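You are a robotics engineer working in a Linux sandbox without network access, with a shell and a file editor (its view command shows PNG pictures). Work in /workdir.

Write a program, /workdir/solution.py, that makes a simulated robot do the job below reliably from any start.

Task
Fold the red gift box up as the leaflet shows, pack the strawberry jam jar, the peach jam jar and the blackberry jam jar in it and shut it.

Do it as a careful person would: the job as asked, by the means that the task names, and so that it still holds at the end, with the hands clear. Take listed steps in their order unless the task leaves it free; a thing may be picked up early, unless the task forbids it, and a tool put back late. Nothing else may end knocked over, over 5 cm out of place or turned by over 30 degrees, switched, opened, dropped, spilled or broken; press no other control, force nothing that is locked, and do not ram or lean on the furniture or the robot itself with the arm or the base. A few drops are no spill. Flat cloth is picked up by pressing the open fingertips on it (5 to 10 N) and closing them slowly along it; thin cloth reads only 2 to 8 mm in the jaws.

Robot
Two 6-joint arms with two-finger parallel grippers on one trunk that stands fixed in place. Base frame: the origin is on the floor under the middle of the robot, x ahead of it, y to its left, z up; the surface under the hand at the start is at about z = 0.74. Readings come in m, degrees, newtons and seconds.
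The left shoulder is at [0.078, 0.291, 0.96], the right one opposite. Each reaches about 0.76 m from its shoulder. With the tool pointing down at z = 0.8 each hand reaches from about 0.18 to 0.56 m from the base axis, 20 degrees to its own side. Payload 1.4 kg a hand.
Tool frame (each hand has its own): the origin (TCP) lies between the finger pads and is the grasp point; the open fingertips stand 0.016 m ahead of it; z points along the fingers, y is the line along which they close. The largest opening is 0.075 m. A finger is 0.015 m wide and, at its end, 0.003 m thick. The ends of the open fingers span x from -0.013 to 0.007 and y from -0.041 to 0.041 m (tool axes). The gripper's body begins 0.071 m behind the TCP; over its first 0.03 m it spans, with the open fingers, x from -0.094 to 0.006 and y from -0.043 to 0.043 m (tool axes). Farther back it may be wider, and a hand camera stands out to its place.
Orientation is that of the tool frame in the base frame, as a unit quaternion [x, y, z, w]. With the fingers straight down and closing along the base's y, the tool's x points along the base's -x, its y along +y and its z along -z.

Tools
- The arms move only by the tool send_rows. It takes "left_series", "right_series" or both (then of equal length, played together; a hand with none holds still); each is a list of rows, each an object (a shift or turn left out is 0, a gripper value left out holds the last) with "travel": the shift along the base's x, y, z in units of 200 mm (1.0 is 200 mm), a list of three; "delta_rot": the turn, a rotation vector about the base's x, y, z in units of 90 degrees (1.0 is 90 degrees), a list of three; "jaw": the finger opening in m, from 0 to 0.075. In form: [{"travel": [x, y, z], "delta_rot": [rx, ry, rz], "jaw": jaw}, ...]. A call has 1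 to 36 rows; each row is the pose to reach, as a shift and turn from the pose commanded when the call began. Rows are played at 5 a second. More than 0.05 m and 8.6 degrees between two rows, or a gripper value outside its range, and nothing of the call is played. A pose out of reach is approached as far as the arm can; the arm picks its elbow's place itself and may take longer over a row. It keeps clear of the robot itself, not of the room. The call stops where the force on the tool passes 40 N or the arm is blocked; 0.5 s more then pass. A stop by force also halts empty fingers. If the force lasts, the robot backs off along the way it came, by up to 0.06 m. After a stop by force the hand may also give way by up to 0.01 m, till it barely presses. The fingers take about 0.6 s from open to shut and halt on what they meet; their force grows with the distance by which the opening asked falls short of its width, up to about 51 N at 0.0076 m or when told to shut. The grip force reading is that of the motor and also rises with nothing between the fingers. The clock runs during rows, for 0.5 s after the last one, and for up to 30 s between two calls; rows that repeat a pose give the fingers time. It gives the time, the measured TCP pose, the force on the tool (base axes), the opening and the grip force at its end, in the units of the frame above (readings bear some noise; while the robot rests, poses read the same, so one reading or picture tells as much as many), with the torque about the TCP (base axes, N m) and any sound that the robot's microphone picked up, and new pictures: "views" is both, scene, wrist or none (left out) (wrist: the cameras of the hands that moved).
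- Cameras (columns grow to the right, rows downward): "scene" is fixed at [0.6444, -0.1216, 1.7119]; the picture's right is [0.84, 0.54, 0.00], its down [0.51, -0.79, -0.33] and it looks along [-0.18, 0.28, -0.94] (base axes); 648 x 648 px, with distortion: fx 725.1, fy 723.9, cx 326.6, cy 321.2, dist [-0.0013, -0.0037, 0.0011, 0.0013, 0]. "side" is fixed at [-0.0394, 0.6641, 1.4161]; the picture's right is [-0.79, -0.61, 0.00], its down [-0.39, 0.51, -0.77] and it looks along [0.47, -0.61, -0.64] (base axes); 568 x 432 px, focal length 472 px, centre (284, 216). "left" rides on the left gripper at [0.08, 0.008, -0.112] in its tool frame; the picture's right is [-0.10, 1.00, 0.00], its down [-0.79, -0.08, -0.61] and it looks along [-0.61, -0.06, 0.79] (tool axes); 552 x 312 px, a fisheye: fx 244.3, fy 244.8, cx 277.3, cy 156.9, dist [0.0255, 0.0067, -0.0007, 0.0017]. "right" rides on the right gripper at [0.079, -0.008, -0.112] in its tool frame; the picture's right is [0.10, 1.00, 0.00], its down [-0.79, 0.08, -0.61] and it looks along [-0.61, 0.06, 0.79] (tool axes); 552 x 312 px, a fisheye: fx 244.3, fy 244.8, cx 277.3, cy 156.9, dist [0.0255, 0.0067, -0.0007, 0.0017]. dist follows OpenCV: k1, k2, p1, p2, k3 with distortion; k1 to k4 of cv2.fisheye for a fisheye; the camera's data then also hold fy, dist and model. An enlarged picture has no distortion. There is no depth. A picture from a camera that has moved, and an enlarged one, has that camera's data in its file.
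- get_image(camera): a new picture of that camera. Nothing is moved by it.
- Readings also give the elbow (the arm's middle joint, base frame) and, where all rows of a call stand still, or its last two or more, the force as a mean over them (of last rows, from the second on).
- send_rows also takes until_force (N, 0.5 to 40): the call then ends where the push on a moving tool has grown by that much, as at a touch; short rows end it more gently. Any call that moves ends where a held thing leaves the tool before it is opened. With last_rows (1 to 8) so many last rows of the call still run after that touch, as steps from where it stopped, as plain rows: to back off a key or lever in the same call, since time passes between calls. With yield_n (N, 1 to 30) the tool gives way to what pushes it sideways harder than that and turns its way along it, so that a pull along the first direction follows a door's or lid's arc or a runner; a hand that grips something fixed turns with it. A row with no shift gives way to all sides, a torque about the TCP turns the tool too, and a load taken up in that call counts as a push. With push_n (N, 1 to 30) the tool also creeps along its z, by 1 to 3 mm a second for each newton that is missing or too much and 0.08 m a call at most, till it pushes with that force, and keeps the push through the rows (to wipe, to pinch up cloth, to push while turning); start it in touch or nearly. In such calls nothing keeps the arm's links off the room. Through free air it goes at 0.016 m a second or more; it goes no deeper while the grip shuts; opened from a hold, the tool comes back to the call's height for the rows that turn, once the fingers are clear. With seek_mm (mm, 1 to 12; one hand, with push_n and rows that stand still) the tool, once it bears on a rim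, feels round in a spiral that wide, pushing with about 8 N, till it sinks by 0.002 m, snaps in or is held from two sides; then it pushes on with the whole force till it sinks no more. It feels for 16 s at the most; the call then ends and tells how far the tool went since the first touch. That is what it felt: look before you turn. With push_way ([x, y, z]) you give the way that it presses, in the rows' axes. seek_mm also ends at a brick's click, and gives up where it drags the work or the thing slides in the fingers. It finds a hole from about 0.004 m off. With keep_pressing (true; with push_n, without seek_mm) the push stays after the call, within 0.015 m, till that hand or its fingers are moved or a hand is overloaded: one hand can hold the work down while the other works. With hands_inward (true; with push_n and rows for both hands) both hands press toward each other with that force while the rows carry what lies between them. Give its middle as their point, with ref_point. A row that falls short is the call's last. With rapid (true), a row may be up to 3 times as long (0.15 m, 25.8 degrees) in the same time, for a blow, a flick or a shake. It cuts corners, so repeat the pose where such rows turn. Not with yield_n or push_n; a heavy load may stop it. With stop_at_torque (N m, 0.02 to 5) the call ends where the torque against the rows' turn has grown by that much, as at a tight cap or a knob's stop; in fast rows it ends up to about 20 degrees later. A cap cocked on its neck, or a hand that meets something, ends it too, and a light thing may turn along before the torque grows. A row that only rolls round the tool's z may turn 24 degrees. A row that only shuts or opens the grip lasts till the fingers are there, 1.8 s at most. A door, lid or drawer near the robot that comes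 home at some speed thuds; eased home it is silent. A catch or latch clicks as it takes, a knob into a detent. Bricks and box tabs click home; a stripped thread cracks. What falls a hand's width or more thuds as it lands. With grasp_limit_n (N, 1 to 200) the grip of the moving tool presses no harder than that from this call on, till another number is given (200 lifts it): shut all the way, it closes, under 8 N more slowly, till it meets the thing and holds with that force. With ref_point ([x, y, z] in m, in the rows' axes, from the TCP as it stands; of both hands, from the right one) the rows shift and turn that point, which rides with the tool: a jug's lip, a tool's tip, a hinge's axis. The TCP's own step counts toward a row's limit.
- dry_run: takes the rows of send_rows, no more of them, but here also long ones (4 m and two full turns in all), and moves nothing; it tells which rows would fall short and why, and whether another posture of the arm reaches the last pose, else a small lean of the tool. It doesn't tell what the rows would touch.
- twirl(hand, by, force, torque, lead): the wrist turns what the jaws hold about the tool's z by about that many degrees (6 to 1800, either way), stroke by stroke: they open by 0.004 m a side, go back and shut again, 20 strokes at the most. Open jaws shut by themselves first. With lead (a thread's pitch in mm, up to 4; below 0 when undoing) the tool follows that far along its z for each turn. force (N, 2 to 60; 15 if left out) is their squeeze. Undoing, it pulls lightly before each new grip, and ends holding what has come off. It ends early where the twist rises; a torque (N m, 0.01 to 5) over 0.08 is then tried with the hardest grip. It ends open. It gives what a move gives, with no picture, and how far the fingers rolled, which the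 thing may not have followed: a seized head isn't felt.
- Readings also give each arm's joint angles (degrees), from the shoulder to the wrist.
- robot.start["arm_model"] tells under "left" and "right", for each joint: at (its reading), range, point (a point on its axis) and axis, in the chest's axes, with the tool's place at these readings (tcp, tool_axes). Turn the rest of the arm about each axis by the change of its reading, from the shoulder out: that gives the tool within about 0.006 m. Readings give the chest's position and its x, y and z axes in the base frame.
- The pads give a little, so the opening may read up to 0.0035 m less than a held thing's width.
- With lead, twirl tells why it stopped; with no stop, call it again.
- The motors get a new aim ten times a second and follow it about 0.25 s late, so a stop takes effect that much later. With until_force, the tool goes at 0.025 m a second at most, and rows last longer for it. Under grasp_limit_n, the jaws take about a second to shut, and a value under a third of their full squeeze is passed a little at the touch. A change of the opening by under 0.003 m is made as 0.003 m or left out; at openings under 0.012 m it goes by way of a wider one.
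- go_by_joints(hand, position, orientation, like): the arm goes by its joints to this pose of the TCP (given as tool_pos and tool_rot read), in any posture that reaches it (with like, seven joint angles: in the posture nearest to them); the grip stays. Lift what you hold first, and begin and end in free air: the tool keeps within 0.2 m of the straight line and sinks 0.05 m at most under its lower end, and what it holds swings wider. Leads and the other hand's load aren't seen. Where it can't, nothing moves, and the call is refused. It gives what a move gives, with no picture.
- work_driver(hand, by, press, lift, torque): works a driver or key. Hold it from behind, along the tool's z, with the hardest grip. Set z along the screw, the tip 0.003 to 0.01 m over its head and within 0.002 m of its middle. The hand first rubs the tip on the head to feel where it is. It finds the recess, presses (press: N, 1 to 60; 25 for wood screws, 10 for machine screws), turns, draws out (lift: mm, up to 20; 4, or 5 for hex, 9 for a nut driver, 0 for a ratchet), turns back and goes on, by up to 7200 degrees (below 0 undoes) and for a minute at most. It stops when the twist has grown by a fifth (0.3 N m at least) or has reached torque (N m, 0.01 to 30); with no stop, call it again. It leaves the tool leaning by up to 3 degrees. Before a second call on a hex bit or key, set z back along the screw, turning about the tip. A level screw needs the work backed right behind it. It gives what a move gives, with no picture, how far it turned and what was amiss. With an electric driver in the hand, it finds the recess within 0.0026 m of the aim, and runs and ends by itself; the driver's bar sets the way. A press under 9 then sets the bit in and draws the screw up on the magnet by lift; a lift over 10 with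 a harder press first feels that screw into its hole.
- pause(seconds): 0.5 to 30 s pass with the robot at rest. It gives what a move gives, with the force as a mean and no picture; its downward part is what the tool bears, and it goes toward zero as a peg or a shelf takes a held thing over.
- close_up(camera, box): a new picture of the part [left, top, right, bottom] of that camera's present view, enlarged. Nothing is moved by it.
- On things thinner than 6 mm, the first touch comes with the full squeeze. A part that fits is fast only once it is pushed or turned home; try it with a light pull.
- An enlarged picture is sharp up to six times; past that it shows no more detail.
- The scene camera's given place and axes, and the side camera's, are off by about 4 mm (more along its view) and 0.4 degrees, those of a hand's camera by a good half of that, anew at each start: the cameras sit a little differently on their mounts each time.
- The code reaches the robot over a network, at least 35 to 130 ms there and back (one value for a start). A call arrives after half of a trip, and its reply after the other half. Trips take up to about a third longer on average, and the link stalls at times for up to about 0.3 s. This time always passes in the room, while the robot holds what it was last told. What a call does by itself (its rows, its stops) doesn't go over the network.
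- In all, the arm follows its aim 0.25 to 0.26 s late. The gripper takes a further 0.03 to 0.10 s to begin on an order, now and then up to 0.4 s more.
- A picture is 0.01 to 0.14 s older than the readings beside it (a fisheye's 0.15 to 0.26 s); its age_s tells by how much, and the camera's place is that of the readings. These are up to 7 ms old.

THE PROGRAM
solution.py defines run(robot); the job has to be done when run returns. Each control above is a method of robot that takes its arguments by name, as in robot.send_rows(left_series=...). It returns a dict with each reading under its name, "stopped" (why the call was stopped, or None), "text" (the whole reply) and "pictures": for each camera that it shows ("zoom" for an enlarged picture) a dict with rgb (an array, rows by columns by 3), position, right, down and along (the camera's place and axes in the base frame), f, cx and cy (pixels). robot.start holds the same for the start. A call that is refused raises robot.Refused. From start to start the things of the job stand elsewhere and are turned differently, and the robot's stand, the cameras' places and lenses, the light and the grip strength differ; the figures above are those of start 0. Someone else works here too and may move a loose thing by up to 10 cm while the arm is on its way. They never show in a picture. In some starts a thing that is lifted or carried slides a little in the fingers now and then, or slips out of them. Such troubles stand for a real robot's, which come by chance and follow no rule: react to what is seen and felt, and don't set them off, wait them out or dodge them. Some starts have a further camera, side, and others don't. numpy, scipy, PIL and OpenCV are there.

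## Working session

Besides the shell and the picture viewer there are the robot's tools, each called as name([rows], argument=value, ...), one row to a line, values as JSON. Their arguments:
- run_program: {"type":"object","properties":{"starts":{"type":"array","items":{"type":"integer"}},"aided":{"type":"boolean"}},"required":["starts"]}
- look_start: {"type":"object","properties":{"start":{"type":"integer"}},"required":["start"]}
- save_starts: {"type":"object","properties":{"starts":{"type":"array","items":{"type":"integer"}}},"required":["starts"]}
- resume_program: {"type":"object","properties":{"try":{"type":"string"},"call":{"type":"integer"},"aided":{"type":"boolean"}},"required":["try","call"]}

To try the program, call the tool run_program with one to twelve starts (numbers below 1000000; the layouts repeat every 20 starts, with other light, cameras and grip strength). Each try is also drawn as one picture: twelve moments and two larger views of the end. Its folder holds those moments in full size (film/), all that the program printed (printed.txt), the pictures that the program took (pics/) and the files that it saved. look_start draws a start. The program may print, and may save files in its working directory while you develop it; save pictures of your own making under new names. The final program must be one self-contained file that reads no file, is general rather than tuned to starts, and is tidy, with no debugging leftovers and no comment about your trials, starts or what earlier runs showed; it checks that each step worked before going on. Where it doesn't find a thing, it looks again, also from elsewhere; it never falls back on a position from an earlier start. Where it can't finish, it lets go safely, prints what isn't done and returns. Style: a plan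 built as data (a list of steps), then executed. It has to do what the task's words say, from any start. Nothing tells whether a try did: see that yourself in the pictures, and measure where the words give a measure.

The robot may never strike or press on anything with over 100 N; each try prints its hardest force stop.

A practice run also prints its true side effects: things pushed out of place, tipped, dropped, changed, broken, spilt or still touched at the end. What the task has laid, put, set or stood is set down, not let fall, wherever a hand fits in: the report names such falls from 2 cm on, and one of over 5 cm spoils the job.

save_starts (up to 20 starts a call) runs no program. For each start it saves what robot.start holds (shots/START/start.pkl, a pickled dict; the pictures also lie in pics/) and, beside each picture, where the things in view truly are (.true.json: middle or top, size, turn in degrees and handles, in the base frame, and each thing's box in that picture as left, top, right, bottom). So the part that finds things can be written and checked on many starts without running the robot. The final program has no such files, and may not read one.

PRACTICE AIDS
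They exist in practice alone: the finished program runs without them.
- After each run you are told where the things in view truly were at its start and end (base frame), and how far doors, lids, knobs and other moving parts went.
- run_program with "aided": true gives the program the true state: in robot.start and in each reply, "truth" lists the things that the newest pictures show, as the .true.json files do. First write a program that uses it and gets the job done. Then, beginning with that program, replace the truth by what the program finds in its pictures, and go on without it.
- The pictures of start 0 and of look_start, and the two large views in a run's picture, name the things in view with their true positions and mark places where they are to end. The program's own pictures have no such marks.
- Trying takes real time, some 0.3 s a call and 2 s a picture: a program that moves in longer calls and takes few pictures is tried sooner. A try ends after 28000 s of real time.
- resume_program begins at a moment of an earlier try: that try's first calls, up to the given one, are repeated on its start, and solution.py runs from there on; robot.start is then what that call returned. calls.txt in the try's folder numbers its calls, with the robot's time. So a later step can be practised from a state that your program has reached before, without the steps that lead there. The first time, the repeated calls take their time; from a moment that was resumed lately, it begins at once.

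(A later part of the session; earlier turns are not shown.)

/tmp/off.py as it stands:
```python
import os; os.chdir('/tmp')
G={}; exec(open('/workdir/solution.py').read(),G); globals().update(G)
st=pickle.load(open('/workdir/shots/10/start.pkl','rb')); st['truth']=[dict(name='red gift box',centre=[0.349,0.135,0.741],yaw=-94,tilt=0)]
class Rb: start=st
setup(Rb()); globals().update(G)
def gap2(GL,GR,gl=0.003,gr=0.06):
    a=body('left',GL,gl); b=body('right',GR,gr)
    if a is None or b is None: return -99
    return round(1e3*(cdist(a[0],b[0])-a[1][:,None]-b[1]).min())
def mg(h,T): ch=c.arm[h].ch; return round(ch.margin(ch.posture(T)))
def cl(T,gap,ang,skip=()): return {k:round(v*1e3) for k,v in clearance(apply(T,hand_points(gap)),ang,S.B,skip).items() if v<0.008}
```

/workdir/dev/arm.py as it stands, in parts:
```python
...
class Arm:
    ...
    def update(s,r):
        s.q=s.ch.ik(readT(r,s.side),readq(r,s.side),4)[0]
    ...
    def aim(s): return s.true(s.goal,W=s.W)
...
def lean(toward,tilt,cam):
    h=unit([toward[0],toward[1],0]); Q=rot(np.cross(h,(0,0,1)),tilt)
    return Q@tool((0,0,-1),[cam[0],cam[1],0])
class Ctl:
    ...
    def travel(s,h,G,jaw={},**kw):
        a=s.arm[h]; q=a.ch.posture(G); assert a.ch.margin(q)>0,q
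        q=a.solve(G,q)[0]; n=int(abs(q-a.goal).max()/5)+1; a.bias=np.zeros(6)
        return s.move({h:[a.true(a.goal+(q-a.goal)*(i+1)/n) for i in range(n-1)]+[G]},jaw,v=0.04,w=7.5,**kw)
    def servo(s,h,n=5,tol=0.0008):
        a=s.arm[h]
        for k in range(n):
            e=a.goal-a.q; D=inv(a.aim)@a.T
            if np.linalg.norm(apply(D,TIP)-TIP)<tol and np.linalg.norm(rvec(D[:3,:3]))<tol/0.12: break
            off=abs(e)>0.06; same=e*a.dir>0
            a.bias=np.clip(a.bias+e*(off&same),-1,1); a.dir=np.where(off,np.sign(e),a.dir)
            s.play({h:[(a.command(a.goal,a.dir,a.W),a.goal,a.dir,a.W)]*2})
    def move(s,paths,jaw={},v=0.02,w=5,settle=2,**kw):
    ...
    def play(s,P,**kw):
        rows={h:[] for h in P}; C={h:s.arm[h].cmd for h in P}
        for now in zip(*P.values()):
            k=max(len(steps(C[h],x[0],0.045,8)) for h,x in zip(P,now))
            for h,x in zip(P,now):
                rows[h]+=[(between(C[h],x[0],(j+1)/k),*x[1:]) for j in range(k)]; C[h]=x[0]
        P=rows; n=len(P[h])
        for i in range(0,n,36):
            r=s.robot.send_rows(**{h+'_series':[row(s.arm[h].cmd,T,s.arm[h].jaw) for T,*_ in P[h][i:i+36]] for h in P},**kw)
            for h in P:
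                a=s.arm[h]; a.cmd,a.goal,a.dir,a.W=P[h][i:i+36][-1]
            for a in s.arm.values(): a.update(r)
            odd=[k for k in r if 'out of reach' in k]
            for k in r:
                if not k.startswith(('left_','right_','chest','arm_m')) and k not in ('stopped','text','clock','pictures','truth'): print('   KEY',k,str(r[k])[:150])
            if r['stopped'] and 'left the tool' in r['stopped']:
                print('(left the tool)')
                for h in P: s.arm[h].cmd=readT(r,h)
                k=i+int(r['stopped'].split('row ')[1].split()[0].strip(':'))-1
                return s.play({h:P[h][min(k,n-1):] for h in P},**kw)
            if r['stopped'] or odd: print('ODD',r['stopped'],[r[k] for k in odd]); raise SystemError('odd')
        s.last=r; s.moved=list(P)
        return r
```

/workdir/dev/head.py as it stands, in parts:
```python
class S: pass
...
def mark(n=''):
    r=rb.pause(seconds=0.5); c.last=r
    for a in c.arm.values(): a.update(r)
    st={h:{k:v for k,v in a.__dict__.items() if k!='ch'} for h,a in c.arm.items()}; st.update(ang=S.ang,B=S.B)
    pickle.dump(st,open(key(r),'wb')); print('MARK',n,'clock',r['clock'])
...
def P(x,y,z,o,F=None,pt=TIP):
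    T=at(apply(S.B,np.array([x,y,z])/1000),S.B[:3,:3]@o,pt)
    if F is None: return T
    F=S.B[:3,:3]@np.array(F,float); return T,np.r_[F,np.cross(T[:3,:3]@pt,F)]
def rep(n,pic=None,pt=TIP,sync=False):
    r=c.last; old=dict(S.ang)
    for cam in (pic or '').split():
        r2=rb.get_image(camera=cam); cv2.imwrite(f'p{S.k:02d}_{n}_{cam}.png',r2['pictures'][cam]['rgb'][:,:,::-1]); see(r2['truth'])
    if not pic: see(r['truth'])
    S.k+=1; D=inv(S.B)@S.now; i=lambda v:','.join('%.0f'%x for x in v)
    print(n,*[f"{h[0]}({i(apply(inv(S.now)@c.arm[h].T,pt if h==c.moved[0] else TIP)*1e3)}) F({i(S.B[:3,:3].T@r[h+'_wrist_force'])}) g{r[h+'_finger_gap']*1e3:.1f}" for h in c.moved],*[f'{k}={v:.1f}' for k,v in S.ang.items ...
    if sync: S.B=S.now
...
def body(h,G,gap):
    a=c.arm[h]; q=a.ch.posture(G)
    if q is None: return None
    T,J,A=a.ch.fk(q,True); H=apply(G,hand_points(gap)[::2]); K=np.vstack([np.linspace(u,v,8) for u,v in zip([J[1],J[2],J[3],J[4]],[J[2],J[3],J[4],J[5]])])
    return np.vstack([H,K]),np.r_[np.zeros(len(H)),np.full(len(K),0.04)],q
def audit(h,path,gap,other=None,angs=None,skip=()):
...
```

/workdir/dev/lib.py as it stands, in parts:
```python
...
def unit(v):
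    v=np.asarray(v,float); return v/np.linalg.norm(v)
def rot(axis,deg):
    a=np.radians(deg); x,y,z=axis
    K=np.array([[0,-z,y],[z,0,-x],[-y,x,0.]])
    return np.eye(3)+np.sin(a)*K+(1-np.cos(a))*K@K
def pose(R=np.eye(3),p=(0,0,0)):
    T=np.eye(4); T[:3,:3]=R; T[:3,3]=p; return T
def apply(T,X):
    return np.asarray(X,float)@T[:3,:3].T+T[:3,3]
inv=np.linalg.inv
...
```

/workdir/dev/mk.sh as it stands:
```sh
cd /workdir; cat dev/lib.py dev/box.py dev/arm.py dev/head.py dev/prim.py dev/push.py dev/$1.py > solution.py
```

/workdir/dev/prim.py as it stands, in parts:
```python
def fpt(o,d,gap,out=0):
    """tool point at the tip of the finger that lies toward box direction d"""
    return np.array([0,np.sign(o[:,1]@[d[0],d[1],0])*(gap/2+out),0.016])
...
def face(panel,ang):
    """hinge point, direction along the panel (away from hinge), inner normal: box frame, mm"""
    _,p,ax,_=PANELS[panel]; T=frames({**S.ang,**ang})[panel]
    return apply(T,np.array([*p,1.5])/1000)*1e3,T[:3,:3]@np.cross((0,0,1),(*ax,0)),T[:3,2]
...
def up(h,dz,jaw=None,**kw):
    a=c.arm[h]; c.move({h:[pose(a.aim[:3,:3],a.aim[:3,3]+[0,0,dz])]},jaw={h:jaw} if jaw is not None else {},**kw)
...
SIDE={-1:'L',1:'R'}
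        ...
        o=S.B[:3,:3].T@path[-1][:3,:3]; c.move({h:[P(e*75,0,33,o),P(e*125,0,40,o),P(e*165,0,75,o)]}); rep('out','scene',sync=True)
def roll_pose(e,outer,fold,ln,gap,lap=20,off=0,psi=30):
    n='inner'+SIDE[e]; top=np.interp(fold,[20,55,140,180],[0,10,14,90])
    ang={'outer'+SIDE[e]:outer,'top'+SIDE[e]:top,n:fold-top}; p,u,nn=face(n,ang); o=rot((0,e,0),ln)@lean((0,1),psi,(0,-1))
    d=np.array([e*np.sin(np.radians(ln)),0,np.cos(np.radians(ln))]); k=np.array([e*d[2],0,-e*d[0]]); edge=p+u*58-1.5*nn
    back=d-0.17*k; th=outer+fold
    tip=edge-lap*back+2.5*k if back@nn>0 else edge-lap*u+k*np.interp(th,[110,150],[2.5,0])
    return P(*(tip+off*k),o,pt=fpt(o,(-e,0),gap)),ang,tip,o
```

resume_program(try="047_start10", call=190, aided=true)

```text
start 10: the program ran to its end; ended at 470 s after 28 calls; force stops 0; side effects: gift is still touched; picture: runs/049_start10/film.png
truly, at the start (base frame, m): red gift box middle [0.349, 0.135, 0.741], turned -94.0 degrees; strawberry jam jar middle [0.284, -0.252, 0.761], turned -77.0 degrees; red gift box inside top [0.353, 0.135, 0.743], turned -94.0 degrees; peach jam jar middle [0.357, -0.235, 0.761], turned -77.0 degrees; blackberry jam jar middle [0.43, -0.218, 0.761], turned -77.0 degrees; tasting jar tray middle [0.357, -0.235, 0.746], turned -77.0 degrees; red gift box front wall middle [0.274, 0.14, 0.741], turned to 0.0 degrees (shut 90.0, open 0.0); red gift box right front ear middle [0.268, 0.033, 0.741], turned to -0.0 degrees (shut 90.0, open 0.0); red gift box right outer wall middle [0.341, 0.015, 0.741], turned to -0.0 degrees (shut 90.0, open 0.0); red gift box right inner wall middle [0.336, -0.049, 0.741], turned to -0.0 degrees (shut 90.0, open 0.0); red gift box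 back wall middle [0.425, 0.13, 0.741], turned to -0.0 degrees (shut 90.0, open 0.0); red gift box right wall top middle [0.338, -0.017, 0.741], turned to -0.0 degrees (shut 90.0, open 0.0); red gift box right back ear middle [0.415, 0.022, 0.741], turned to 0.0 degrees (shut 90.0, open 0.0); red gift box left front ear middle [0.283, 0.247, 0.741], turned to -0.0 degrees (shut 90.0, open 0.0); red gift box left outer wall middle [0.358, 0.255, 0.741], turned to -0.0 degrees (shut 90.0, open 0.0); red gift box left back ear middle [0.43, 0.237, 0.741], turned to 0.0 degrees (shut 90.0, open 0.0)
truly, at the end (base frame, m): red gift box middle [0.387, 0.128, 0.741], turned -82.0 degrees; strawberry jam jar middle [0.284, -0.252, 0.761], turned -77.0 degrees; red gift box inside top [0.391, 0.129, 0.743], turned -82.0 degrees; peach jam jar middle [0.357, -0.235, 0.761], turned -77.0 degrees; blackberry jam jar middle [0.43, -0.218, 0.761], turned -77.0 degrees; red gift box left front ear middle [0.332, 0.219, 0.774], turned to 60.0 degrees (shut 90.0, open 0.0); red gift box right inner wall middle [0.401, 0.027, 0.805], turned to 77.0 degrees (shut 90.0, open 0.0); red gift box left outer wall middle [0.371, 0.247, 0.742], turned to 0.2 degrees (shut 90.0, open 0.0); red gift box right front ear middle [0.36, 0.03, 0.774], turned to 71.1 degrees (shut 90.0, open 0.0); red gift box right wall top middle [0.405, 0.002, 0.791], turned to 27.2 degrees (shut 90.0, open 0.0); red gift box front wall middle [0.329, 0.12, 0.768], turned to 65.0 degrees (shut 90.0, open 0.0); red gift box left back ear middle [0.43, 0.243, 0.767], turned to -1.2 degrees (shut 90.0, open 0.0); red gift box right outer wall middle [0.402, 0.021, 0.764], turned to 51.8 degrees (shut 90.0, open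 0.0); red gift box back wall middle [0.445, 0.136, 0.768], turned to 66.7 degrees (shut 90.0, open 0.0); red gift box left wall top middle [0.367, 0.279, 0.742], turned to 0.7 degrees (shut 90.0, open 0.0); red gift box right back ear middle [0.44, 0.041, 0.774], turned to 70.1 degrees (shut 90.0, open 0.0)
truly, parts that move: red gift box front wall turns from 90 (shut) to 0 (open) degrees: 0 at the start, 0 to 65 on the way, 65 at the end; red gift box right front ear turns from 90 (shut) to 0 (open) degrees: -0 at the start, -0 to 91.2 on the way, 71.1 at the end; red gift box right outer wall turns from 90 (shut) to 0 (open) degrees: -0 at the start, -0 to 90.9 on the way, 51.8 at the end; red gift box right inner wall turns from 90 (shut) to 0 (open) degrees: -0 at the start, -0 to 137.6 on the way, 77 at the end; red gift box back wall turns from 90 (shut) to 0 (open) degrees: -0 at the start, -0 to 66.8 on the way, 66.7 at the end; red gift box right wall top turns from 90 (shut) to 0 (open) degrees: -0 at the start, -0.7 to 55.3 on the way, 27.2 at the end; red gift box right back ear turns from 90 (shut) to 0 (open) degrees: 0 at the start, 0 to 91.3 on the way, 70.1 at the end; red gift box left front ear turns from 90 (shut) to 0 (open) degrees: -0 at the start, -0 to 60 on the way, 60 at the end
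160.0]
b55 r(121,-2,86) F(3,-3,1) g30.0 outerR=46.0 innerR=58.2 box -0,0,-0,1,0 
   KEY right joints allow a turn about the tool's z of [70.0, -170.0]
b86 r(70,-2,91) F(5,-4,2) g60.1 ear_fR=85.5 ear_bR=85.7 outerR=82.3 topR=10.0 innerR=52.0 box -0,0,-0,1,0 
   KEY right joints allow a turn about the tool's z of [70.0, -170.0]
f70 r(57,-2,86) F(3,-3,1) g60.1 ear_fR=90.0 ear_bR=90.0 outerR=90.4 innerR=52.5 box -0,0,-0,1,0 
   KEY right joints allow a turn about the tool's z of [70.0, -160.0]
f85 r(53,-2,77) F(4,-5,2) g60.1 ear_fR=90.6 ear_bR=90.7 topR=13.2 innerR=63.7 box -0,0,-0,1,0 
   KEY right joints allow a turn about the tool's z of [70.0, -160.0]
f100 r(51,-1,68) F(4,-4,2) g60.1 ear_fR=91.2 ear_bR=91.3 innerR=76.6 box -0,0,-0,1,0 
   KEY right joints allow a turn about the tool's z of [70.0, -160.0]
f115 r(52,-1,57) F(4,-4,2) g60.1 ear_fR=89.5 ear_bR=89.5 outerR=90.0 innerR=93.7 box -0,0,-0,1,0 
   KEY right joints allow a turn about the tool's z of [80.0, -160.0]
f130 r(57,-0,50) F(4,-4,2) g60.1 ear_fR=87.0 ear_bR=87.1 outerR=85.2 topR=12.3 innerR=108.8 box -0,0,-0,1,0 
MARK  clock 452.6
   KEY right joints allow a turn about the tool's z of [70.0, -160.0]
g0.046 r(57,1,49) F(5,-3,3) g45.9 ear_fR=84.0 ear_bR=84.3 outerR=79.4 topR=9.0 innerR=115.2 box 1,-0,-0,1,0 
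   KEY right joints allow a turn about the tool's z of [70.0, -160.0]
g0.033 r(59,1,45) F(5,-4,2) g33.0 ear_fR=88.3 ear_bR=88.4 outerR=87.8 topR=8.1 innerR=121.4 box 1,-0,-0,1,0 
   KEY right joints allow a turn about the tool's z of [70.0, -60.0]
g0.023 r(68,2,40) F(5,-3,4) g23.1 ear_fR=89.1 ear_bR=89.1 outerR=89.4 innerR=137.6 box 1,-0,-0,1,0 
   KEY right joints allow a turn about the tool's z of [70.0, -40.0]
g0.015 r(74,2,39) F(5,-5,6) g16.8 ear_fR=90.1 ear_bR=90.0 outerR=90.5 topR=21.5 innerR=135.4 box 1,-0,-0,1,0 
   KEY right joints allow a turn about the tool's z of [80.0, -160.0]
g0.008 r(80,2,37) F(-1,-3,12) g11.6 topR=40.6 innerR=128.7 box 1,-0,-0,1,0 
   KEY right joints allow a turn about the tool's z of [80.0, -160.0]
squeeze r(85,2,36) F(0,-2,9) g8.9 topR=52.2 innerR=124.6 box 1,-0,-0,1,0 
MARK  clock 464.4
   KEY right joints allow a turn about the tool's z of [70.0, -60.0]
open r(84,3,37) F(-1,-0,1) g30.4 ear_fR=88.3 ear_bR=88.4 outerR=87.9 topR=41.2 innerR=113.6 box 1,-0,-0,1,0 
   KEY right joints allow a turn about the tool's z of [70.0, -170.0]
out r(87,-37,84) F(-3,4,-0) g30.4 ear_fR=71.1 ear_bR=70.1 outerR=51.8 topR=27.2 innerR=77.0 box 1,-0,-0,1,0 
MARK  clock 470.1
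```

```bash
cd /workdir
sed -i "s/if not k.startswith(('left_','right_','chest','arm_m'))/if not k.startswith(('left_','right_','chest','arm_m','left joints','right joints'))/" dev/arm.py
python3 - <<'E'
s=open('dev/prim.py').read()
s=s.replace("def roll_pose(e,outer,fold,ln,gap,lap=20,off=0,psi=30):","def roll_pose(e,outer,fold,ln,gap,lap=20,off=0,psi=30,pad=False,top=None,y=0):")
s=s.replace("top=np.interp(fold,[20,55,140,180],[0,10,14,90])","top=np.interp(fold,[20,55,140,180],[0,10,14,90]) if top is None else top")
s=s.replace("    return P(*(tip+off*k),o,pt=fpt(o,(-e,0),gap)),ang,tip,o","    if pad: tip=edge-lap*(d if d@nn>0 else u)\n    return P(*(tip+off*k+[0,y,0]),o,pt=fpt(o,(e if pad else -e,0),gap)),ang,tip,o")
s+='''def deep(e,outer,theta,gap,rad=59,psi=15,y=-15,off=0):
    o=rot((0,e,0),90-theta)@lean((0,1),psi,(0,-1)); p,u,n=face('outer'+SIDE[e],{'outer'+SIDE[e]:outer}); t=np.radians(theta)
    pt=fpt(o,(e,0),gap)+[0.006,0,0]
    return P(*(p+58.5*u+[0,y,0]+(rad-58.5)*np.array([e*np.cos(t),0,np.sin(t)])+(1.5+off)*np.array([e*np.sin(t),0,-np.cos(t)])),o,pt=pt),pt
'''
open('dev/prim.py','w').write(s)
E
cat > dev/e20.py <<'E'
def main():
    h='right'; e=1; pt=lambda o,g:fpt(o,(-e,0),g); g=0.06; K=dict(pad=True,psi=15,y=-12)
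    G,_,tip,o=roll_pose(e,0,20,32,g,lap=16,off=5,**K); po=fpt(o,(e,0),g)
    c.travel(h,G@pose(p=(0,0,-0.05)),{h:g},grasp_limit_n=200); c.move({h:[G@pose(p=(0,0,-0.02))]}); c.servo(h); c.move({h:[G]},v=0.008); rep('under',pt=po)
    path=[roll_pose(e,b,np.interp(b,[0,6],[32,55]),32,g,lap=np.interp(b,[0,15],[17,22]),**K)[0] for b in (0,3,6,15,25,40,55,70)]
    audit(h,path,g,skip=['innerR'])
    c.move({h:path},v=0.01); rep('b70',pt=po)
    G,po=deep(e,42,50,g,rad=80,off=3); c.move({h:[roll_pose(e,45,35,35,g,lap=30,**K)[0],G,deep(e,42,50,g,off=2)[0]]},v=0.008); c.servo(h); rep('deep',pt=po)
    for g in (0.04,0.02,0.008):
        G,po=deep(e,42,48,g,off=1); c.move({h:[G]},{h:g},v=0.012); rep('close',pt=po)
    c.servo(h); G,po=deep(e,42,46,0.003); c.move({h:[G]},{h:0},settle=4); rep('pinch',pt=po)
    for b,t in ((35,65),(25,85),(15,100),(8,112),(6,120)):
        c.move({h:[deep(e,b,t,0.003)[0]]},w=4,v=0.006); rep(f't{t}',pt=po)
    audit(h,[c.arm[h].aim],0.003,skip=['innerR','topR','outerR'])
    c.move({h:[deep(e,30,92,0.003)[0]]},w=5,v=0.008); c.move({h:[c.arm[h].aim]},{h:0.03},settle=2); rep('open',pt=po); up(h,0.08); rep('up'); mark()
E
sh dev/mk.sh e20; python3 dev/dry.py 426.0
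```

```text
dry ok, calls 17
  check right {'joints': (62, 0), 'arms': (42, 7), 'mount': (111, 7)}
check tight before report 11 {'rightarms': -27}
  check right {'table': (6, 0), 'ear_fR': (0, 0), 'ear_bR': (-1, 0), 'joints': (21, 0), 'arms': (3, 0), 'mount': (108, 0)}
check tight before report 12 {'rightarms': -9}
```

```bash
cd /workdir; cat > /tmp/f9.py <<'E'
exec(open('/tmp/off.py').read())
S.B=pose(rot((0,0,1),-82),(.387,.129,.74)); S.ang.update(front=65,back=66,tuck=20,ear_fL=70,ear_bL=70,ear_fR=70,ear_bR=70)
for hx,dx,ln,g in ((-56,0.4,35,0.042),(-50,0.7,35,0.042),(-45,1,35,0.042),(-45,1,35,0.02),(-40,1.5,35,0.02),(-35,3,35,0.02)):
  d=unit([dx,1]); H=P(hx,0,8,lean(d,ln,-d)); print(hx,dx,ln,g,mg('left',H),{k:v for k,v in cl(H,g,S.ang).items() if k not in('table','base')},end=' ')
  for b,t in ((2,105),(2,112),(6,120)):
    T=deep(1,b,t,0.003)[0]; a=body('left',H,g); bb=body('right',T,0.003); D=cdist(a[0],bb[0])-a[1][:,None]-bb[1]; i,j=np.unravel_index(D.argmin(),D.shape)
    print(round(D.min()*1e3),end=' ')
  print((apply(inv(S.B),[a[0][i],bb[0][j]])*1e3).round().tolist(),a[1][i],bb[1][j])
E
python3 /tmp/f9.py
```

```text
-56 0.4 35 0.042 29 {'ear_fL': 5} 57 31 4 [[-8.0, 1.0, 145.0], [28.0, 15.0, 166.0]] 0.0 0.04
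-50 0.7 35 0.042 30 {} 54 30 5 [[-3.0, -10.0, 145.0], [28.0, 15.0, 166.0]] 0.0 0.04
-45 1 35 0.042 32 {'front': 7} 53 31 8 [[9.0, -14.0, 131.0], [41.0, 10.0, 159.0]] 0.0 0.04
-45 1 35 0.02 32 {} 55 32 9 [[-1.0, -18.0, 145.0], [28.0, 15.0, 166.0]] 0.0 0.04
-40 1.5 35 0.02 34 {} 56 34 11 [[-13.0, -7.0, 145.0], [28.0, 15.0, 166.0]] 0.0 0.04
-35 3 35 0.02 40 {} 61 36 11 [[-15.0, -2.0, 145.0], [28.0, 15.0, 166.0]] 0.0 0.04
```

```bash
cd /workdir; sed -i 's/((35,65),(25,85),(15,100),(8,112),(6,120))/((33,65),(20,85),(8,100),(2,106),(0,112))/' dev/e20.py; sh dev/mk.sh e20; python3 dev/dry.py 426.0
```

```text
dry ok, calls 17
  check right {'joints': (62, 0), 'arms': (42, 7), 'mount': (111, 7)}
check tight before report 11 {'rightarms': -2}
  check right {'table': (0, 0), 'ear_fR': (-1, 0), 'ear_bR': (2, 0), 'joints': (34, 0), 'arms': (29, 0), 'mount': (110, 0)}
```

resume_program(try="047_start10", call=190, aided=true)

```text
start 10: the program ran to its end; ended at 477 s after 32 calls; force stops 0; side effects: gift is still touched; picture: runs/050_start10/film.png
truly, at the start (base frame, m): red gift box middle [0.349, 0.135, 0.741], turned -94.0 degrees; strawberry jam jar middle [0.284, -0.252, 0.761], turned -77.0 degrees; red gift box inside top [0.353, 0.135, 0.743], turned -94.0 degrees; peach jam jar middle [0.357, -0.235, 0.761], turned -77.0 degrees; blackberry jam jar middle [0.43, -0.218, 0.761], turned -77.0 degrees; tasting jar tray middle [0.357, -0.235, 0.746], turned -77.0 degrees; red gift box front wall middle [0.274, 0.14, 0.741], turned to 0.0 degrees (shut 90.0, open 0.0); red gift box right front ear middle [0.268, 0.033, 0.741], turned to -0.0 degrees (shut 90.0, open 0.0); red gift box right outer wall middle [0.341, 0.015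, 0.741], turned to -0.0 degrees (shut 90.0, open 0.0); red gift box right inner wall middle [0.336, -0.049, 0.741], turned to -0.0 degrees (shut 90.0, open 0.0); red gift box back wall middle [0.425, 0.13, 0.741], turned to -0.0 degrees (shut 90.0, open 0.0); red gift box right wall top middle [0.338, -0.017, 0.741], turned to -0.0 degrees (shut 90.0, open 0.0); red gift box right back ear middle [0.415, 0.022, 0.741], turned to 0.0 degrees (shut 90.0, open 0.0); red gift box left front ear middle [0.283, 0.247, 0.741], turned to -0.0 degrees (shut 90.0, open 0.0); red gift box left outer wall middle [0.358, 0.255, 0.741], turned to -0.0 degrees (shut 90.0, open 0.0); red gift box left back ear middle [0.43, 0.237, 0.741], turned to 0.0 degrees (shut 90.0, open 0.0)
truly, at the end (base frame, m): red gift box middle [0.388, 0.128, 0.741], turned -82.0 degrees; strawberry jam jar middle [0.284, -0.252, 0.761], turned -77.0 degrees; red gift box inside top [0.392, 0.129, 0.743], turned -82.0 degrees; peach jam jar middle [0.357, -0.235, 0.761], turned -77.0 degrees; blackberry jam jar middle [0.43, -0.218, 0.761], turned -77.0 degrees; red gift box left front ear middle [0.332, 0.219, 0.774], turned to 60.0 degrees (shut 90.0, open 0.0); red gift box left outer wall middle [0.371, 0.247, 0.742], turned to 0.2 degrees (shut 90.0, open 0.0); red gift box right inner wall middle [0.409, -0.014, 0.801], turned to 16.1 degrees (shut 90.0, open 0.0); red gift box front wall middle [0.33, 0.12, 0.767], turned to 64.9 degrees (shut 90.0, open 0.0); red gift box left back ear middle [0.43, 0.243, 0.767], turned to -1.2 degrees (shut 90.0, open 0.0); red gift box back wall middle [0.446, 0.137, 0.768], turned to 66.7 degrees (shut 90.0, open 0.0); red gift box left wall top middle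 [0.366, 0.279, 0.742], turned to 0.7 degrees (shut 90.0, open 0.0); red gift box right wall top middle [0.409, -0.014, 0.769], turned to 50.8 degrees (shut 90.0, open 0.0); red gift box right front ear middle [0.361, 0.029, 0.774], turned to 71.0 degrees (shut 90.0, open 0.0); red gift box right lid wing middle [0.489, 0.042, 0.836], turned to 0.7 degrees (shut 90.0, open 0.0); red gift box right back ear middle [0.441, 0.041, 0.774], turned to 70.1 degrees (shut 90.0, open 0.0)
truly, parts that move: red gift box front wall turns from 90 (shut) to 0 (open) degrees: 0 at the start, 0 to 64.9 on the way, 64.9 at the end; red gift box right front ear turns from 90 (shut) to 0 (open) degrees: -0 at the start, -0 to 77 on the way, 71 at the end; red gift box right outer wall turns from 90 (shut) to 0 (open) degrees: -0 at the start, -0 to 66.2 on the way, 24.9 at the end; red gift box right inner wall turns from 90 (shut) to 0 (open) degrees: -0 at the start, -0 to 45 on the way, 16.1 at the end; red gift box back wall turns from 90 (shut) to 0 (open) degrees: -0 at the start, -0 to 66.7 on the way, 66.7 at the end; red gift box right wall top turns from 90 (shut) to 0 (open) degrees: -0 at the start, -2.5 to 96.1 on the way, 50.8 at the end; red gift box right back ear turns from 90 (shut) to 0 (open) degrees: 0 at the start, 0 to 70.1 on the way, 70.1 at the end; red gift box left front ear turns from 90 (shut) to 0 (open) degrees: -0 at the start, -0 to 60 on the way, 60 at the end
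under r(204,-8,6) F(2,-4,2) g60.1 box -0,0,-0,1,0 
  check right {'joints': (62, 0), 'arms': (42, 7), 'mount': (111, 7)}
b70 r(95,-9,97) F(4,-5,1) g60.1 ear_fR=77.0 outerR=66.2 topR=10.1 innerR=45.0 box -0,0,-0,1,0 
deep r(133,-17,38) F(-1,4,-2) g60.1 ear_fR=71.1 outerR=41.4 topR=1.3 innerR=24.4 box 1,-0,-0,1,0 
close r(133,-17,39) F(0,0,2) g39.9 outerR=43.4 box 1,-0,-0,1,0 
close r(132,-17,39) F(1,1,3) g20.1 innerR=19.9 box 1,-0,-0,1,0 
close r(132,-17,39) F(-1,0,3) g8.3 outerR=44.8 topR=-2.5 innerR=13.6 box 1,-0,-0,1,0 
pinch r(135,-15,39) F(-0,-1,2) g2.6 outerR=42.0 topR=-0.7 innerR=5.4 box 1,-0,-0,1,0 
t65 r(135,-14,40) F(3,-4,3) g2.6 outerR=42.8 topR=13.8 innerR=6.5 box 1,1,-0,1,0 
t85 r(144,-14,26) F(3,-5,3) g2.6 outerR=25.3 topR=51.0 innerR=8.2 box 1,1,-0,1,0 
t100 r(148,-14,14) F(5,-4,2) g2.6 outerR=11.7 topR=79.6 box 1,1,-0,1,0 
t106 r(149,-13,8) F(5,-5,2) g2.6 outerR=5.7 topR=91.8 box 1,1,-0,1,0 
t112 r(148,-13,9) F(6,-4,4) g2.6 outerR=7.2 topR=96.1 innerR=8.6 box 1,1,-0,1,0 
  check right {'table': (0, 0), 'ear_fR': (-1, 0), 'ear_bR': (2, 0), 'joints': (34, 0), 'arms': (29, 0), 'mount': (110, 0)}
open r(142,-14,31) F(-4,4,-1) g29.4 outerR=24.9 topR=50.8 innerR=16.1 box 1,1,-0,1,0 
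up r(139,-7,114) F(-0,-0,-2) g29.4 box 1,1,-0,1,0 
MARK  clock 477.0
```

```bash
cd /workdir; grep pause runs/050_start10/calls.txt | tail -1; cat >> dev/prim.py <<'E'
def roll_gap(e,ang,tip,ln):
    d=np.array([e*np.sin(np.radians(ln)),0,np.cos(np.radians(ln))]); k=np.array([e*d[2],0,-e*d[0]]); p,u,n=face('outer'+SIDE[e],ang)
    X=p+np.linspace(0,60,61)[:,None]*u-1.5*n-tip; X=X[X@d>0]
    return (X@k).max()/1000 if len(X) else 0.06
E
cat > dev/e21.py <<'E'
def main():
    h='right'; e=1; pt=lambda o,g:fpt(o,(-e,0),g); g=0.06
    G,_,tip,o=roll_pose(e,25,67,30,g,lap=21,off=10,top=51)
    c.move({h:[G@pose(p=(0,0,-0.035))]},{h:g},grasp_limit_n=200); c.move({h:[G]},v=0.01); rep('behind',pt=pt(o,g))
    for b,f,t,ln,wide in ((45,80,58,33,1),(62,92,64,35,1),(76,102,68,35,1),(80,105,70,30,0),(87,120,76,16,0),(89,135,82,6,0),(90,150,88,2,0),(90,165,90,0,0),(90,180,90,0,0)):
        G,ang,tip,o=roll_pose(e,b,f,ln,g,lap=21,top=t); g=0.06 if wide else roll_gap(e,ang,tip,ln); G=roll_pose(e,b,f,ln,g,lap=21,top=t)[0]
        c.move({h:[G]},{h:g},v=0.006,settle=3); rep(f'b{b}f{f} {tip.round()}',pt=pt(o,g))
    c.move({h:[c.arm[h].aim]},{h:0},grasp_limit_n=30,settle=5); rep('squeeze','right'); mark()
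    c.move({h:[c.arm[h].aim]},{h:0.03},grasp_limit_n=200,settle=3); rep('open'); c.move({h:[c.arm[h].aim@pose(p=(0,0,-0.07))]}); rep('out','scene right'); mark()
E
sh dev/mk.sh e21; python3 dev/dry.py 477.0
```

```text
222 477.0 s pause
dry ok, calls 14
```

resume_program(try="050_start10", call=222, aided=true)

```text
start 10: the program ran to its end; ended at 507 s after 19 calls; force stops 0; side effects: gift is still touched; gift right inner is still touched; picture: runs/051_start10/film.png
truly, at the start (base frame, m): red gift box middle [0.349, 0.135, 0.741], turned -94.0 degrees; strawberry jam jar middle [0.284, -0.252, 0.761], turned -77.0 degrees; red gift box inside top [0.353, 0.135, 0.743], turned -94.0 degrees; peach jam jar middle [0.357, -0.235, 0.761], turned -77.0 degrees; blackberry jam jar middle [0.43, -0.218, 0.761], turned -77.0 degrees; tasting jar tray middle [0.357, -0.235, 0.746], turned -77.0 degrees; red gift box front wall middle [0.274, 0.14, 0.741], turned to 0.0 degrees (shut 90.0, open 0.0); red gift box right front ear middle [0.268, 0.033, 0.741], turned to -0.0 degrees (shut 90.0, open 0.0); red gift box right outer wall middle [0.341, 0.015, 0.741], turned to -0.0 degrees (shut 90.0, open 0.0); red gift box right inner wall middle [0.336, -0.049, 0.741], turned to -0.0 degrees (shut 90.0, open 0.0); red gift box back wall middle [0.425, 0.13, 0.741], turned to -0.0 degrees (shut 90.0, open 0.0); red gift box right wall top middle [0.338, -0.017, 0.741], turned to -0.0 degrees (shut 90.0, open 0.0); red gift box right back ear middle [0.415, 0.022, 0.741], turned to 0.0 degrees (shut 90.0, open 0.0); red gift box left front ear middle [0.283, 0.247, 0.741], turned to -0.0 degrees (shut 90.0, open 0.0); red gift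 box left outer wall middle [0.358, 0.255, 0.741], turned to -0.0 degrees (shut 90.0, open 0.0); red gift box left back ear middle [0.43, 0.237, 0.741], turned to 0.0 degrees (shut 90.0, open 0.0)
truly, at the end (base frame, m): red gift box middle [0.392, 0.134, 0.741], turned -78.0 degrees; strawberry jam jar middle [0.284, -0.252, 0.761], turned -77.0 degrees; red gift box inside top [0.396, 0.135, 0.743], turned -78.0 degrees; peach jam jar middle [0.357, -0.235, 0.761], turned -77.0 degrees; blackberry jam jar middle [0.43, -0.218, 0.761], turned -77.0 degrees; red gift box left front ear middle [0.33, 0.221, 0.774], turned to 60.0 degrees (shut 90.0, open 0.0); red gift box right inner wall middle [0.411, 0.043, 0.812], turned to 25.6 degrees (shut 90.0, open 0.0); red gift box left outer wall middle [0.368, 0.251, 0.742], turned to 0.4 degrees (shut 90.0, open 0.0); red gift box right front ear middle [0.37, 0.034, 0.775], turned to 72.6 degrees (shut 90.0, open 0.0); red gift box right wall top middle [0.416, 0.018, 0.795], turned to 62.3 degrees (shut 90.0, open 0.0); red gift box front wall middle [0.334, 0.122, 0.767], turned to 63.7 degrees (shut 90.0, open 0.0); red gift box left back ear middle [0.428, 0.251, 0.766], turned to -1.2 degrees (shut 90.0, open 0.0); red gift box back wall middle [0.45, 0.146, 0.768], turned to 64.9 degrees (shut 90.0, open 0.0); red gift box right outer wall middle [0.413, 0.03, 0.767], turned to 59.7 degrees (shut 90.0, open 0.0); red gift box left wall top middle [0.361, 0.283, 0.742], turned to 0.6 degrees (shut 90.0, open 0.0); red gift box right back ear middle [0.451, 0.051, 0.774], turned to 73.2 degrees (shut 90.0, open 0.0)
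truly, parts that move: red gift box front wall turns from 90 (shut) to 0 (open) degrees: 0 at the start, 0 to 64.9 on the way, 63.7 at the end; red gift box right front ear turns from 90 (shut) to 0 (open) degrees: -0 at the start, -0 to 109.4 on the way, 72.6 at the end; red gift box right outer wall turns from 90 (shut) to 0 (open) degrees: -0 at the start, -0 to 98.2 on the way, 59.7 at the end; red gift box right inner wall turns from 90 (shut) to 0 (open) degrees: -0 at the start, -0 to 45 on the way, 25.6 at the end; red gift box back wall turns from 90 (shut) to 0 (open) degrees: -0 at the start, -0 to 66.8 on the way, 64.9 at the end; red gift box right wall top turns from 90 (shut) to 0 (open) degrees: -0 at the start, -2.5 to 96.1 on the way, 62.3 at the end; red gift box right back ear turns from 90 (shut) to 0 (open) degrees: 0 at the start, 0 to 111.2 on the way, 73.2 at the end; red gift box left front ear turns from 90 (shut) to 0 (open) degrees: -0 at the start, -0 to 60 on the way, 60 at the end
behind r(154,1,67) F(2,-4,2) g59.4 box 1,1,-0,1,0 
b45f80 [112.   0.  80.] r(112,1,80) F(3,-4,1) g59.4 outerR=39.0 topR=62.6 innerR=25.5 box 1,1,-0,1,0 
b62f92 [82.  0. 76.] r(83,3,81) F(4,-5,3) g59.7 outerR=46.6 topR=71.5 innerR=29.4 box 1,1,-0,1,0 
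b76f102 [63.  0. 65.] r(87,6,66) F(12,-7,9) g60.1 ear_fR=71.4 outerR=33.1 topR=85.1 innerR=35.0 box -1,4,2,1,0 
b80f105 [58.  0. 61.] r(89,6,63) F(11,-5,8) g47.5 front=64.5 ear_fR=77.8 ear_bR=77.2 outerR=43.2 topR=82.5 box -3,6,3,1,0 
b87f120 [54.  0. 46.] r(74,4,64) F(9,-7,10) g41.9 ear_fR=75.3 ear_bR=76.1 outerR=63.6 topR=77.6 innerR=32.9 box -4,6,4,1,0 
b89f135 [58.  0. 36.] r(56,3,64) F(5,-6,11) g35.0 ear_fR=89.0 ear_bR=89.0 outerR=89.3 topR=64.1 innerR=28.0 box -4,6,4,1,0 
b90f150 [64.  0. 29.] r(58,4,61) F(5,-8,11) g28.1 ear_fR=101.4 ear_bR=102.2 outerR=95.1 topR=63.4 innerR=27.5 box -4,6,4,1,0 
b90f165 [73.  0. 25.] r(65,4,60) F(6,-6,12) g19.5 ear_fR=106.7 ear_bR=108.6 outerR=97.4 topR=66.3 innerR=28.6 box -4,6,4,1,0 
b90f180 [83.  0. 23.] r(72,3,60) F(-2,-1,11) g9.6 front=63.8 back=65.1 ear_fR=109.4 ear_bR=111.2 outerR=98.2 topR=77.7 innerR=27.7 box -4,6,4,1,0 
squeeze r(77,5,61) F(0,-2,8) g0.0 ear_fR=102.7 ear_bR=103.2 outerR=95.8 topR=79.8 innerR=19.4 box -4,6,4,1,0 
MARK  clock 501.7
open r(72,6,62) F(-1,-1,9) g30.0 ear_fR=87.1 ear_bR=87.1 outerR=85.6 topR=93.8 innerR=17.8 box -4,6,4,1,0 
out r(91,-41,85) F(-2,4,-0) g30.0 ear_fR=72.7 ear_bR=73.2 outerR=59.7 topR=62.4 innerR=25.6 box -4,6,4,1,0 
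MARK  clock 506.5
```

```bash
cd /workdir
cat >> dev/prim.py <<'E'
def prop(e,outer,ln,gap,lap,psi=30,y=-5):
    """outer fingertip on the outer wall, lap below its top"""
    o=rot((0,e,0),ln)@lean((0,1),psi,(0,-1)); p,u,n=face('outer'+SIDE[e],{'outer'+SIDE[e]:outer}); d=np.array([e*np.sin(np.radians(ln)),0,np.cos(np.radians(ln))])
    pt=fpt(o,(e,0),gap)+[0.006,0,0]
    return P(*(p+59*u-1.5*n-lap*(d if d@n>0 else u)+[0,y,0]),o,pt=pt),pt
def roll(h,e):
    g=0.06; K=dict(pad=True,psi=15,y=-12)
    G,_,tip,o=roll_pose(e,0,20,32,g,lap=16,off=5,**K); po=fpt(o,(e,0),g)
    c.travel(h,G@pose(p=(0,0,-0.05)),{h:g},grasp_limit_n=200); c.move({h:[G@pose(p=(0,0,-0.02))]}); c.servo(h); c.move({h:[G]},v=0.008); rep('under',pt=po)
    path=[roll_pose(e,b,np.interp(b,[0,6],[32,55]),32,g,lap=np.interp(b,[0,15],[17,22]),**K)[0] for b in (0,3,6,15,25,40,55,70)]
    c.move({h:path},v=0.01); rep('b70',pt=po)
    G,po=deep(e,42,50,g,rad=80,off=3); c.move({h:[roll_pose(e,45,35,35,g,lap=30,**K)[0],G,deep(e,42,50,g,off=2)[0]]},v=0.008)
    for g in (0.034,0.008): G,po=deep(e,42,48,g,off=1); c.move({h:[G]},{h:g},v=0.012)
    c.servo(h); G,po=deep(e,42,46,0.003); c.move({h:[G]},{h:0},settle=4); rep('pinch',pt=po)
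    c.move({h:[deep(e,b,t,0.003)[0] for b,t in ((33,65),(20,85),(8,100),(2,106),(0,112))]},w=4,v=0.006); rep('creased',pt=po)
    c.move({h:[deep(e,30,92,0.003)[0]]},w=5,v=0.008)
    G,po=prop(e,28,5,0.03,3,15,-15); c.move({h:[G]},{h:0.03}); rep('open',pt=po)
    g=0.075; G,po=prop(e,30,25,g,11,22,-15); c.move({h:[G]},{h:g},v=0.015); rep('wide',pt=po)
    c.move({h:[prop(e,b,l,g,9,30,-15)[0] for b,l in ((40,38),(55,46),(70,46),(80,46),(87,46))]},v=0.008); rep('b87',pt=po); mark()
    for g,l,lap in ((0.06,44,10),(0.047,40,11),(0.046,25,12),(0.043,10,14),(0.038,0,20),(0.03,0,28),(0.02,0,34),(0.012,0,37)):
        G,po=prop(e,89,l,g,lap); c.move({h:[G]},{h:g},v=0.006,settle=3); rep(f'g{g}',pt=po)
    c.move({h:[c.arm[h].aim]},{h:0},grasp_limit_n=30,settle=5); rep('squeeze',pt=po); mark()
    c.move({h:[c.arm[h].aim]},{h:0.03},grasp_limit_n=200,settle=3); rep('open'); c.move({h:[c.arm[h].aim@pose(p=(0,0,-0.07))]}); rep('out','scene '+h); mark()
E
echo "def main(): roll('right',1)" > dev/e21.py; sh dev/mk.sh e21; python3 dev/dry.py 426.0
```

```text
dry ok, calls 24
check tight before report 3 {'rightarms': -2}
check tight before report 11 {'rightarms': -7}
check tight before report 12 {'rightarms': -1}
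```

resume_program(try="047_start10", call=190, aided=true)

```text
start 10: the program ran to its end; ended at 489 s after 35 calls; force stops 0; side effects: gift is still touched; picture: runs/052_start10/film.png
truly, at the start (base frame, m): red gift box middle [0.349, 0.135, 0.741], turned -94.0 degrees; strawberry jam jar middle [0.284, -0.252, 0.761], turned -77.0 degrees; red gift box inside top [0.353, 0.135, 0.743], turned -94.0 degrees; peach jam jar middle [0.357, -0.235, 0.761], turned -77.0 degrees; blackberry jam jar middle [0.43, -0.218, 0.761], turned -77.0 degrees; tasting jar tray middle [0.357, -0.235, 0.746], turned -77.0 degrees; red gift box front wall middle [0.274, 0.14, 0.741], turned to 0.0 degrees (shut 90.0, open 0.0); red gift box right front ear middle [0.268, 0.033, 0.741], turned to -0.0 degrees (shut 90.0, open 0.0); red gift box right outer wall middle [0.341, 0.015, 0.741], turned to -0.0 degrees (shut 90.0, open 0.0); red gift box right inner wall middle [0.336, -0.049, 0.741], turned to -0.0 degrees (shut 90.0, open 0.0); red gift box back wall middle [0.425, 0.13, 0.741], turned to -0.0 degrees (shut 90.0, open 0.0); red gift box right wall top middle [0.338, -0.017, 0.741], turned to -0.0 degrees (shut 90.0, open 0.0); red gift box right back ear middle [0.415, 0.022, 0.741], turned to 0.0 degrees (shut 90.0, open 0.0); red gift box left front ear middle [0.283, 0.247, 0.741], turned to -0.0 degrees (shut 90.0, open 0.0); red gift box left outer wall middle [0.358, 0.255, 0.741], turned to -0.0 degrees (shut 90.0, open 0.0); red gift box left back ear middle [0.43, 0.237, 0.741], turned to 0.0 degrees (shut 90.0, open 0.0)
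truly, at the end (base frame, m): red gift box middle [0.388, 0.128, 0.741], turned -82.0 degrees; strawberry jam jar middle [0.284, -0.252, 0.761], turned -77.0 degrees; red gift box inside top [0.392, 0.129, 0.743], turned -82.0 degrees; peach jam jar middle [0.357, -0.235, 0.761], turned -77.0 degrees; blackberry jam jar middle [0.43, -0.218, 0.761], turned -77.0 degrees; red gift box left front ear middle [0.331, 0.219, 0.774], turned to 60.0 degrees (shut 90.0, open 0.0); red gift box right inner wall middle [0.403, 0.027, 0.81], turned to 40.2 degrees (shut 90.0, open 0.0); red gift box left outer wall middle [0.371, 0.247, 0.742], turned to 0.2 degrees (shut 90.0, open 0.0); red gift box right front ear middle [0.36, 0.029, 0.775], turned to 71.1 degrees (shut 90.0, open 0.0); red gift box front wall middle [0.329, 0.12, 0.767], turned to 62.7 degrees (shut 90.0, open 0.0); red gift box right wall top middle [0.406, 0.004, 0.79], turned to 53.4 degrees (shut 90.0, open 0.0); red gift box left back ear middle [0.43, 0.243, 0.766], turned to -1.2 degrees (shut 90.0, open 0.0); red gift box back wall middle [0.446, 0.137, 0.768], turned to 66.4 degrees (shut 90.0, open 0.0); red gift box left wall top middle [0.366, 0.279, 0.742], turned to 0.7 degrees (shut 90.0, open 0.0); red gift box right outer wall middle [0.404, 0.02, 0.764], turned to 51.3 degrees (shut 90.0, open 0.0); red gift box right back ear middle [0.441, 0.041, 0.774], turned to 70.1 degrees (shut 90.0, open 0.0)
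truly, parts that move: red gift box front wall turns from 90 (shut) to 0 (open) degrees: 0 at the start, 0 to 64.9 on the way, 62.7 at the end; red gift box right front ear turns from 90 (shut) to 0 (open) degrees: -0 at the start, -0 to 90.2 on the way, 71.1 at the end; red gift box right outer wall turns from 90 (shut) to 0 (open) degrees: -0 at the start, -0 to 90.5 on the way, 51.3 at the end; red gift box right inner wall turns from 90 (shut) to 0 (open) degrees: -0 at the start, -0 to 74.1 on the way, 40.2 at the end; red gift box back wall turns from 90 (shut) to 0 (open) degrees: -0 at the start, -0 to 66.7 on the way, 66.4 at the end; red gift box right wall top turns from 90 (shut) to 0 (open) degrees: -0 at the start, -1.7 to 96.4 on the way, 53.4 at the end; red gift box right back ear turns from 90 (shut) to 0 (open) degrees: 0 at the start, 0 to 90.2 on the way, 70.1 at the end; red gift box left front ear turns from 90 (shut) to 0 (open) degrees: -0 at the start, -0 to 60 on the way, 60 at the end
under r(204,-8,6) F(2,-4,2) g60.1 box -0,0,-0,1,0 
b70 r(96,-9,97) F(4,-5,0) g60.1 ear_fR=77.7 outerR=67.5 topR=9.3 innerR=43.0 box -0,0,-0,1,0 
pinch r(136,-15,40) F(-1,1,1) g2.6 ear_fR=71.1 outerR=42.5 topR=-0.9 innerR=5.6 box -0,0,-0,1,0 
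creased r(149,-13,11) F(4,-5,3) g2.6 outerR=9.4 topR=93.8 innerR=8.7 box 0,1,-0,1,0 
open r(142,-17,26) F(-4,5,-1) g29.4 outerR=28.7 topR=48.5 innerR=16.2 box 1,1,-0,1,0 
wide r(137,-17,20) F(-3,2,-1) g74.6 front=62.7 ear_fR=71.6 outerR=29.3 box 1,1,-0,1,0 
b87 r(103,-19,47) F(4,-4,2) g74.6 ear_fR=81.9 ear_bR=82.7 outerR=76.2 box 1,1,-0,1,0 
MARK  clock 467.3
g0.06 r(96,-12,47) F(3,-6,2) g59.7 ear_fR=86.5 ear_bR=86.8 outerR=84.6 innerR=18.7 box 1,1,-0,1,0 
g0.047 r(94,-8,49) F(3,-3,1) g46.9 ear_fR=87.5 ear_bR=87.7 outerR=86.4 innerR=20.3 box 1,1,-0,1,0 
g0.046 r(92,-5,51) F(4,-3,2) g46.9 ear_fR=88.5 ear_bR=88.6 outerR=88.2 topR=56.7 innerR=24.0 box 1,1,-0,1,0 
g0.043 r(91,-4,51) F(4,-4,1) g42.6 ear_fR=89.3 ear_bR=89.3 outerR=89.7 topR=68.5 innerR=28.4 box 1,1,-0,1,0 
g0.038 r(90,-3,47) F(5,-4,1) g37.6 ear_fR=89.9 ear_bR=89.8 outerR=90.3 topR=81.1 innerR=33.1 box 1,1,-0,1,0 
g0.03 r(90,-3,40) F(0,-1,5) g30.0 ear_fR=89.5 topR=93.0 innerR=38.7 box 1,1,-0,1,0 
g0.02 r(91,-2,35) F(-2,-1,5) g20.1 ear_fR=90.2 ear_bR=90.2 outerR=90.5 topR=96.4 innerR=57.1 box 0,1,-0,1,0 
g0.012 r(89,-1,36) F(-1,1,2) g15.5 ear_fR=89.5 ear_bR=89.5 outerR=90.0 topR=89.9 innerR=72.2 box 0,1,-0,1,0 
squeeze r(89,-1,36) F(-1,2,3) g15.2 topR=88.9 innerR=73.5 box 0,1,-0,1,0 
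MARK  clock 484.5
open r(81,5,39) F(-3,2,1) g30.4 ear_fR=87.7 ear_bR=87.9 outerR=86.9 topR=84.4 innerR=60.2 box 0,1,-0,1,0 
out r(86,-37,90) F(-2,3,-0) g30.4 ear_fR=71.1 ear_bR=70.1 outerR=51.3 topR=53.4 innerR=40.2 box 1,1,-0,1,0 
MARK  clock 489.3
```

```bash
cd /workdir; grep pause runs/052_start10/calls.txt | tail -3; cat > dev/e22.py <<'E'
def main():
    h='right'; e=1
    for g,l,lap,b in ((0.06,44,10,89),(0.047,40,11,89),(0.046,25,12,89),(0.043,10,14,89),(0.038,3,22,86),(0.03,10,32,78),(0.02,15,38,74),(0.012,16,38,73)):
        G,po=prop(e,b,l,g,lap); c.move({h:[G]},{h:g},v=0.006,settle=2); rep(f'g{g}',pt=po)
    G,po=prop(e,74,16,0.008,38); c.move({h:[G]},{h:0},grasp_limit_n=15,settle=5); rep('squeeze',pt=po); mark()
    for b in (82,90,96):
        G,po=prop(e,b,90-b,0.008,38); c.move({h:[G]},v=0.004,w=3); rep(f'b{b}',pt=po)
    c.move({h:[prop(e,90,0,0.008,38)[0]]},{h:0},grasp_limit_n=200,settle=4); rep('hard',pt=po); mark()
    c.move({h:[c.arm[h].aim]},{h:0.03},grasp_limit_n=200,settle=3); rep('open'); c.move({h:[c.arm[h].aim@pose(p=(0,0,-0.07))]}); rep('out','scene '+h); mark()
E
sh dev/mk.sh e22; python3 dev/dry.py 467.3
```

```text
210 467.3 s pause
220 484.5 s pause
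225 489.3 s pause
dry ok, calls 15
check tight before report 4 {'rightarms': 0}
check tight before report 11 {'rightarms': -5}
```

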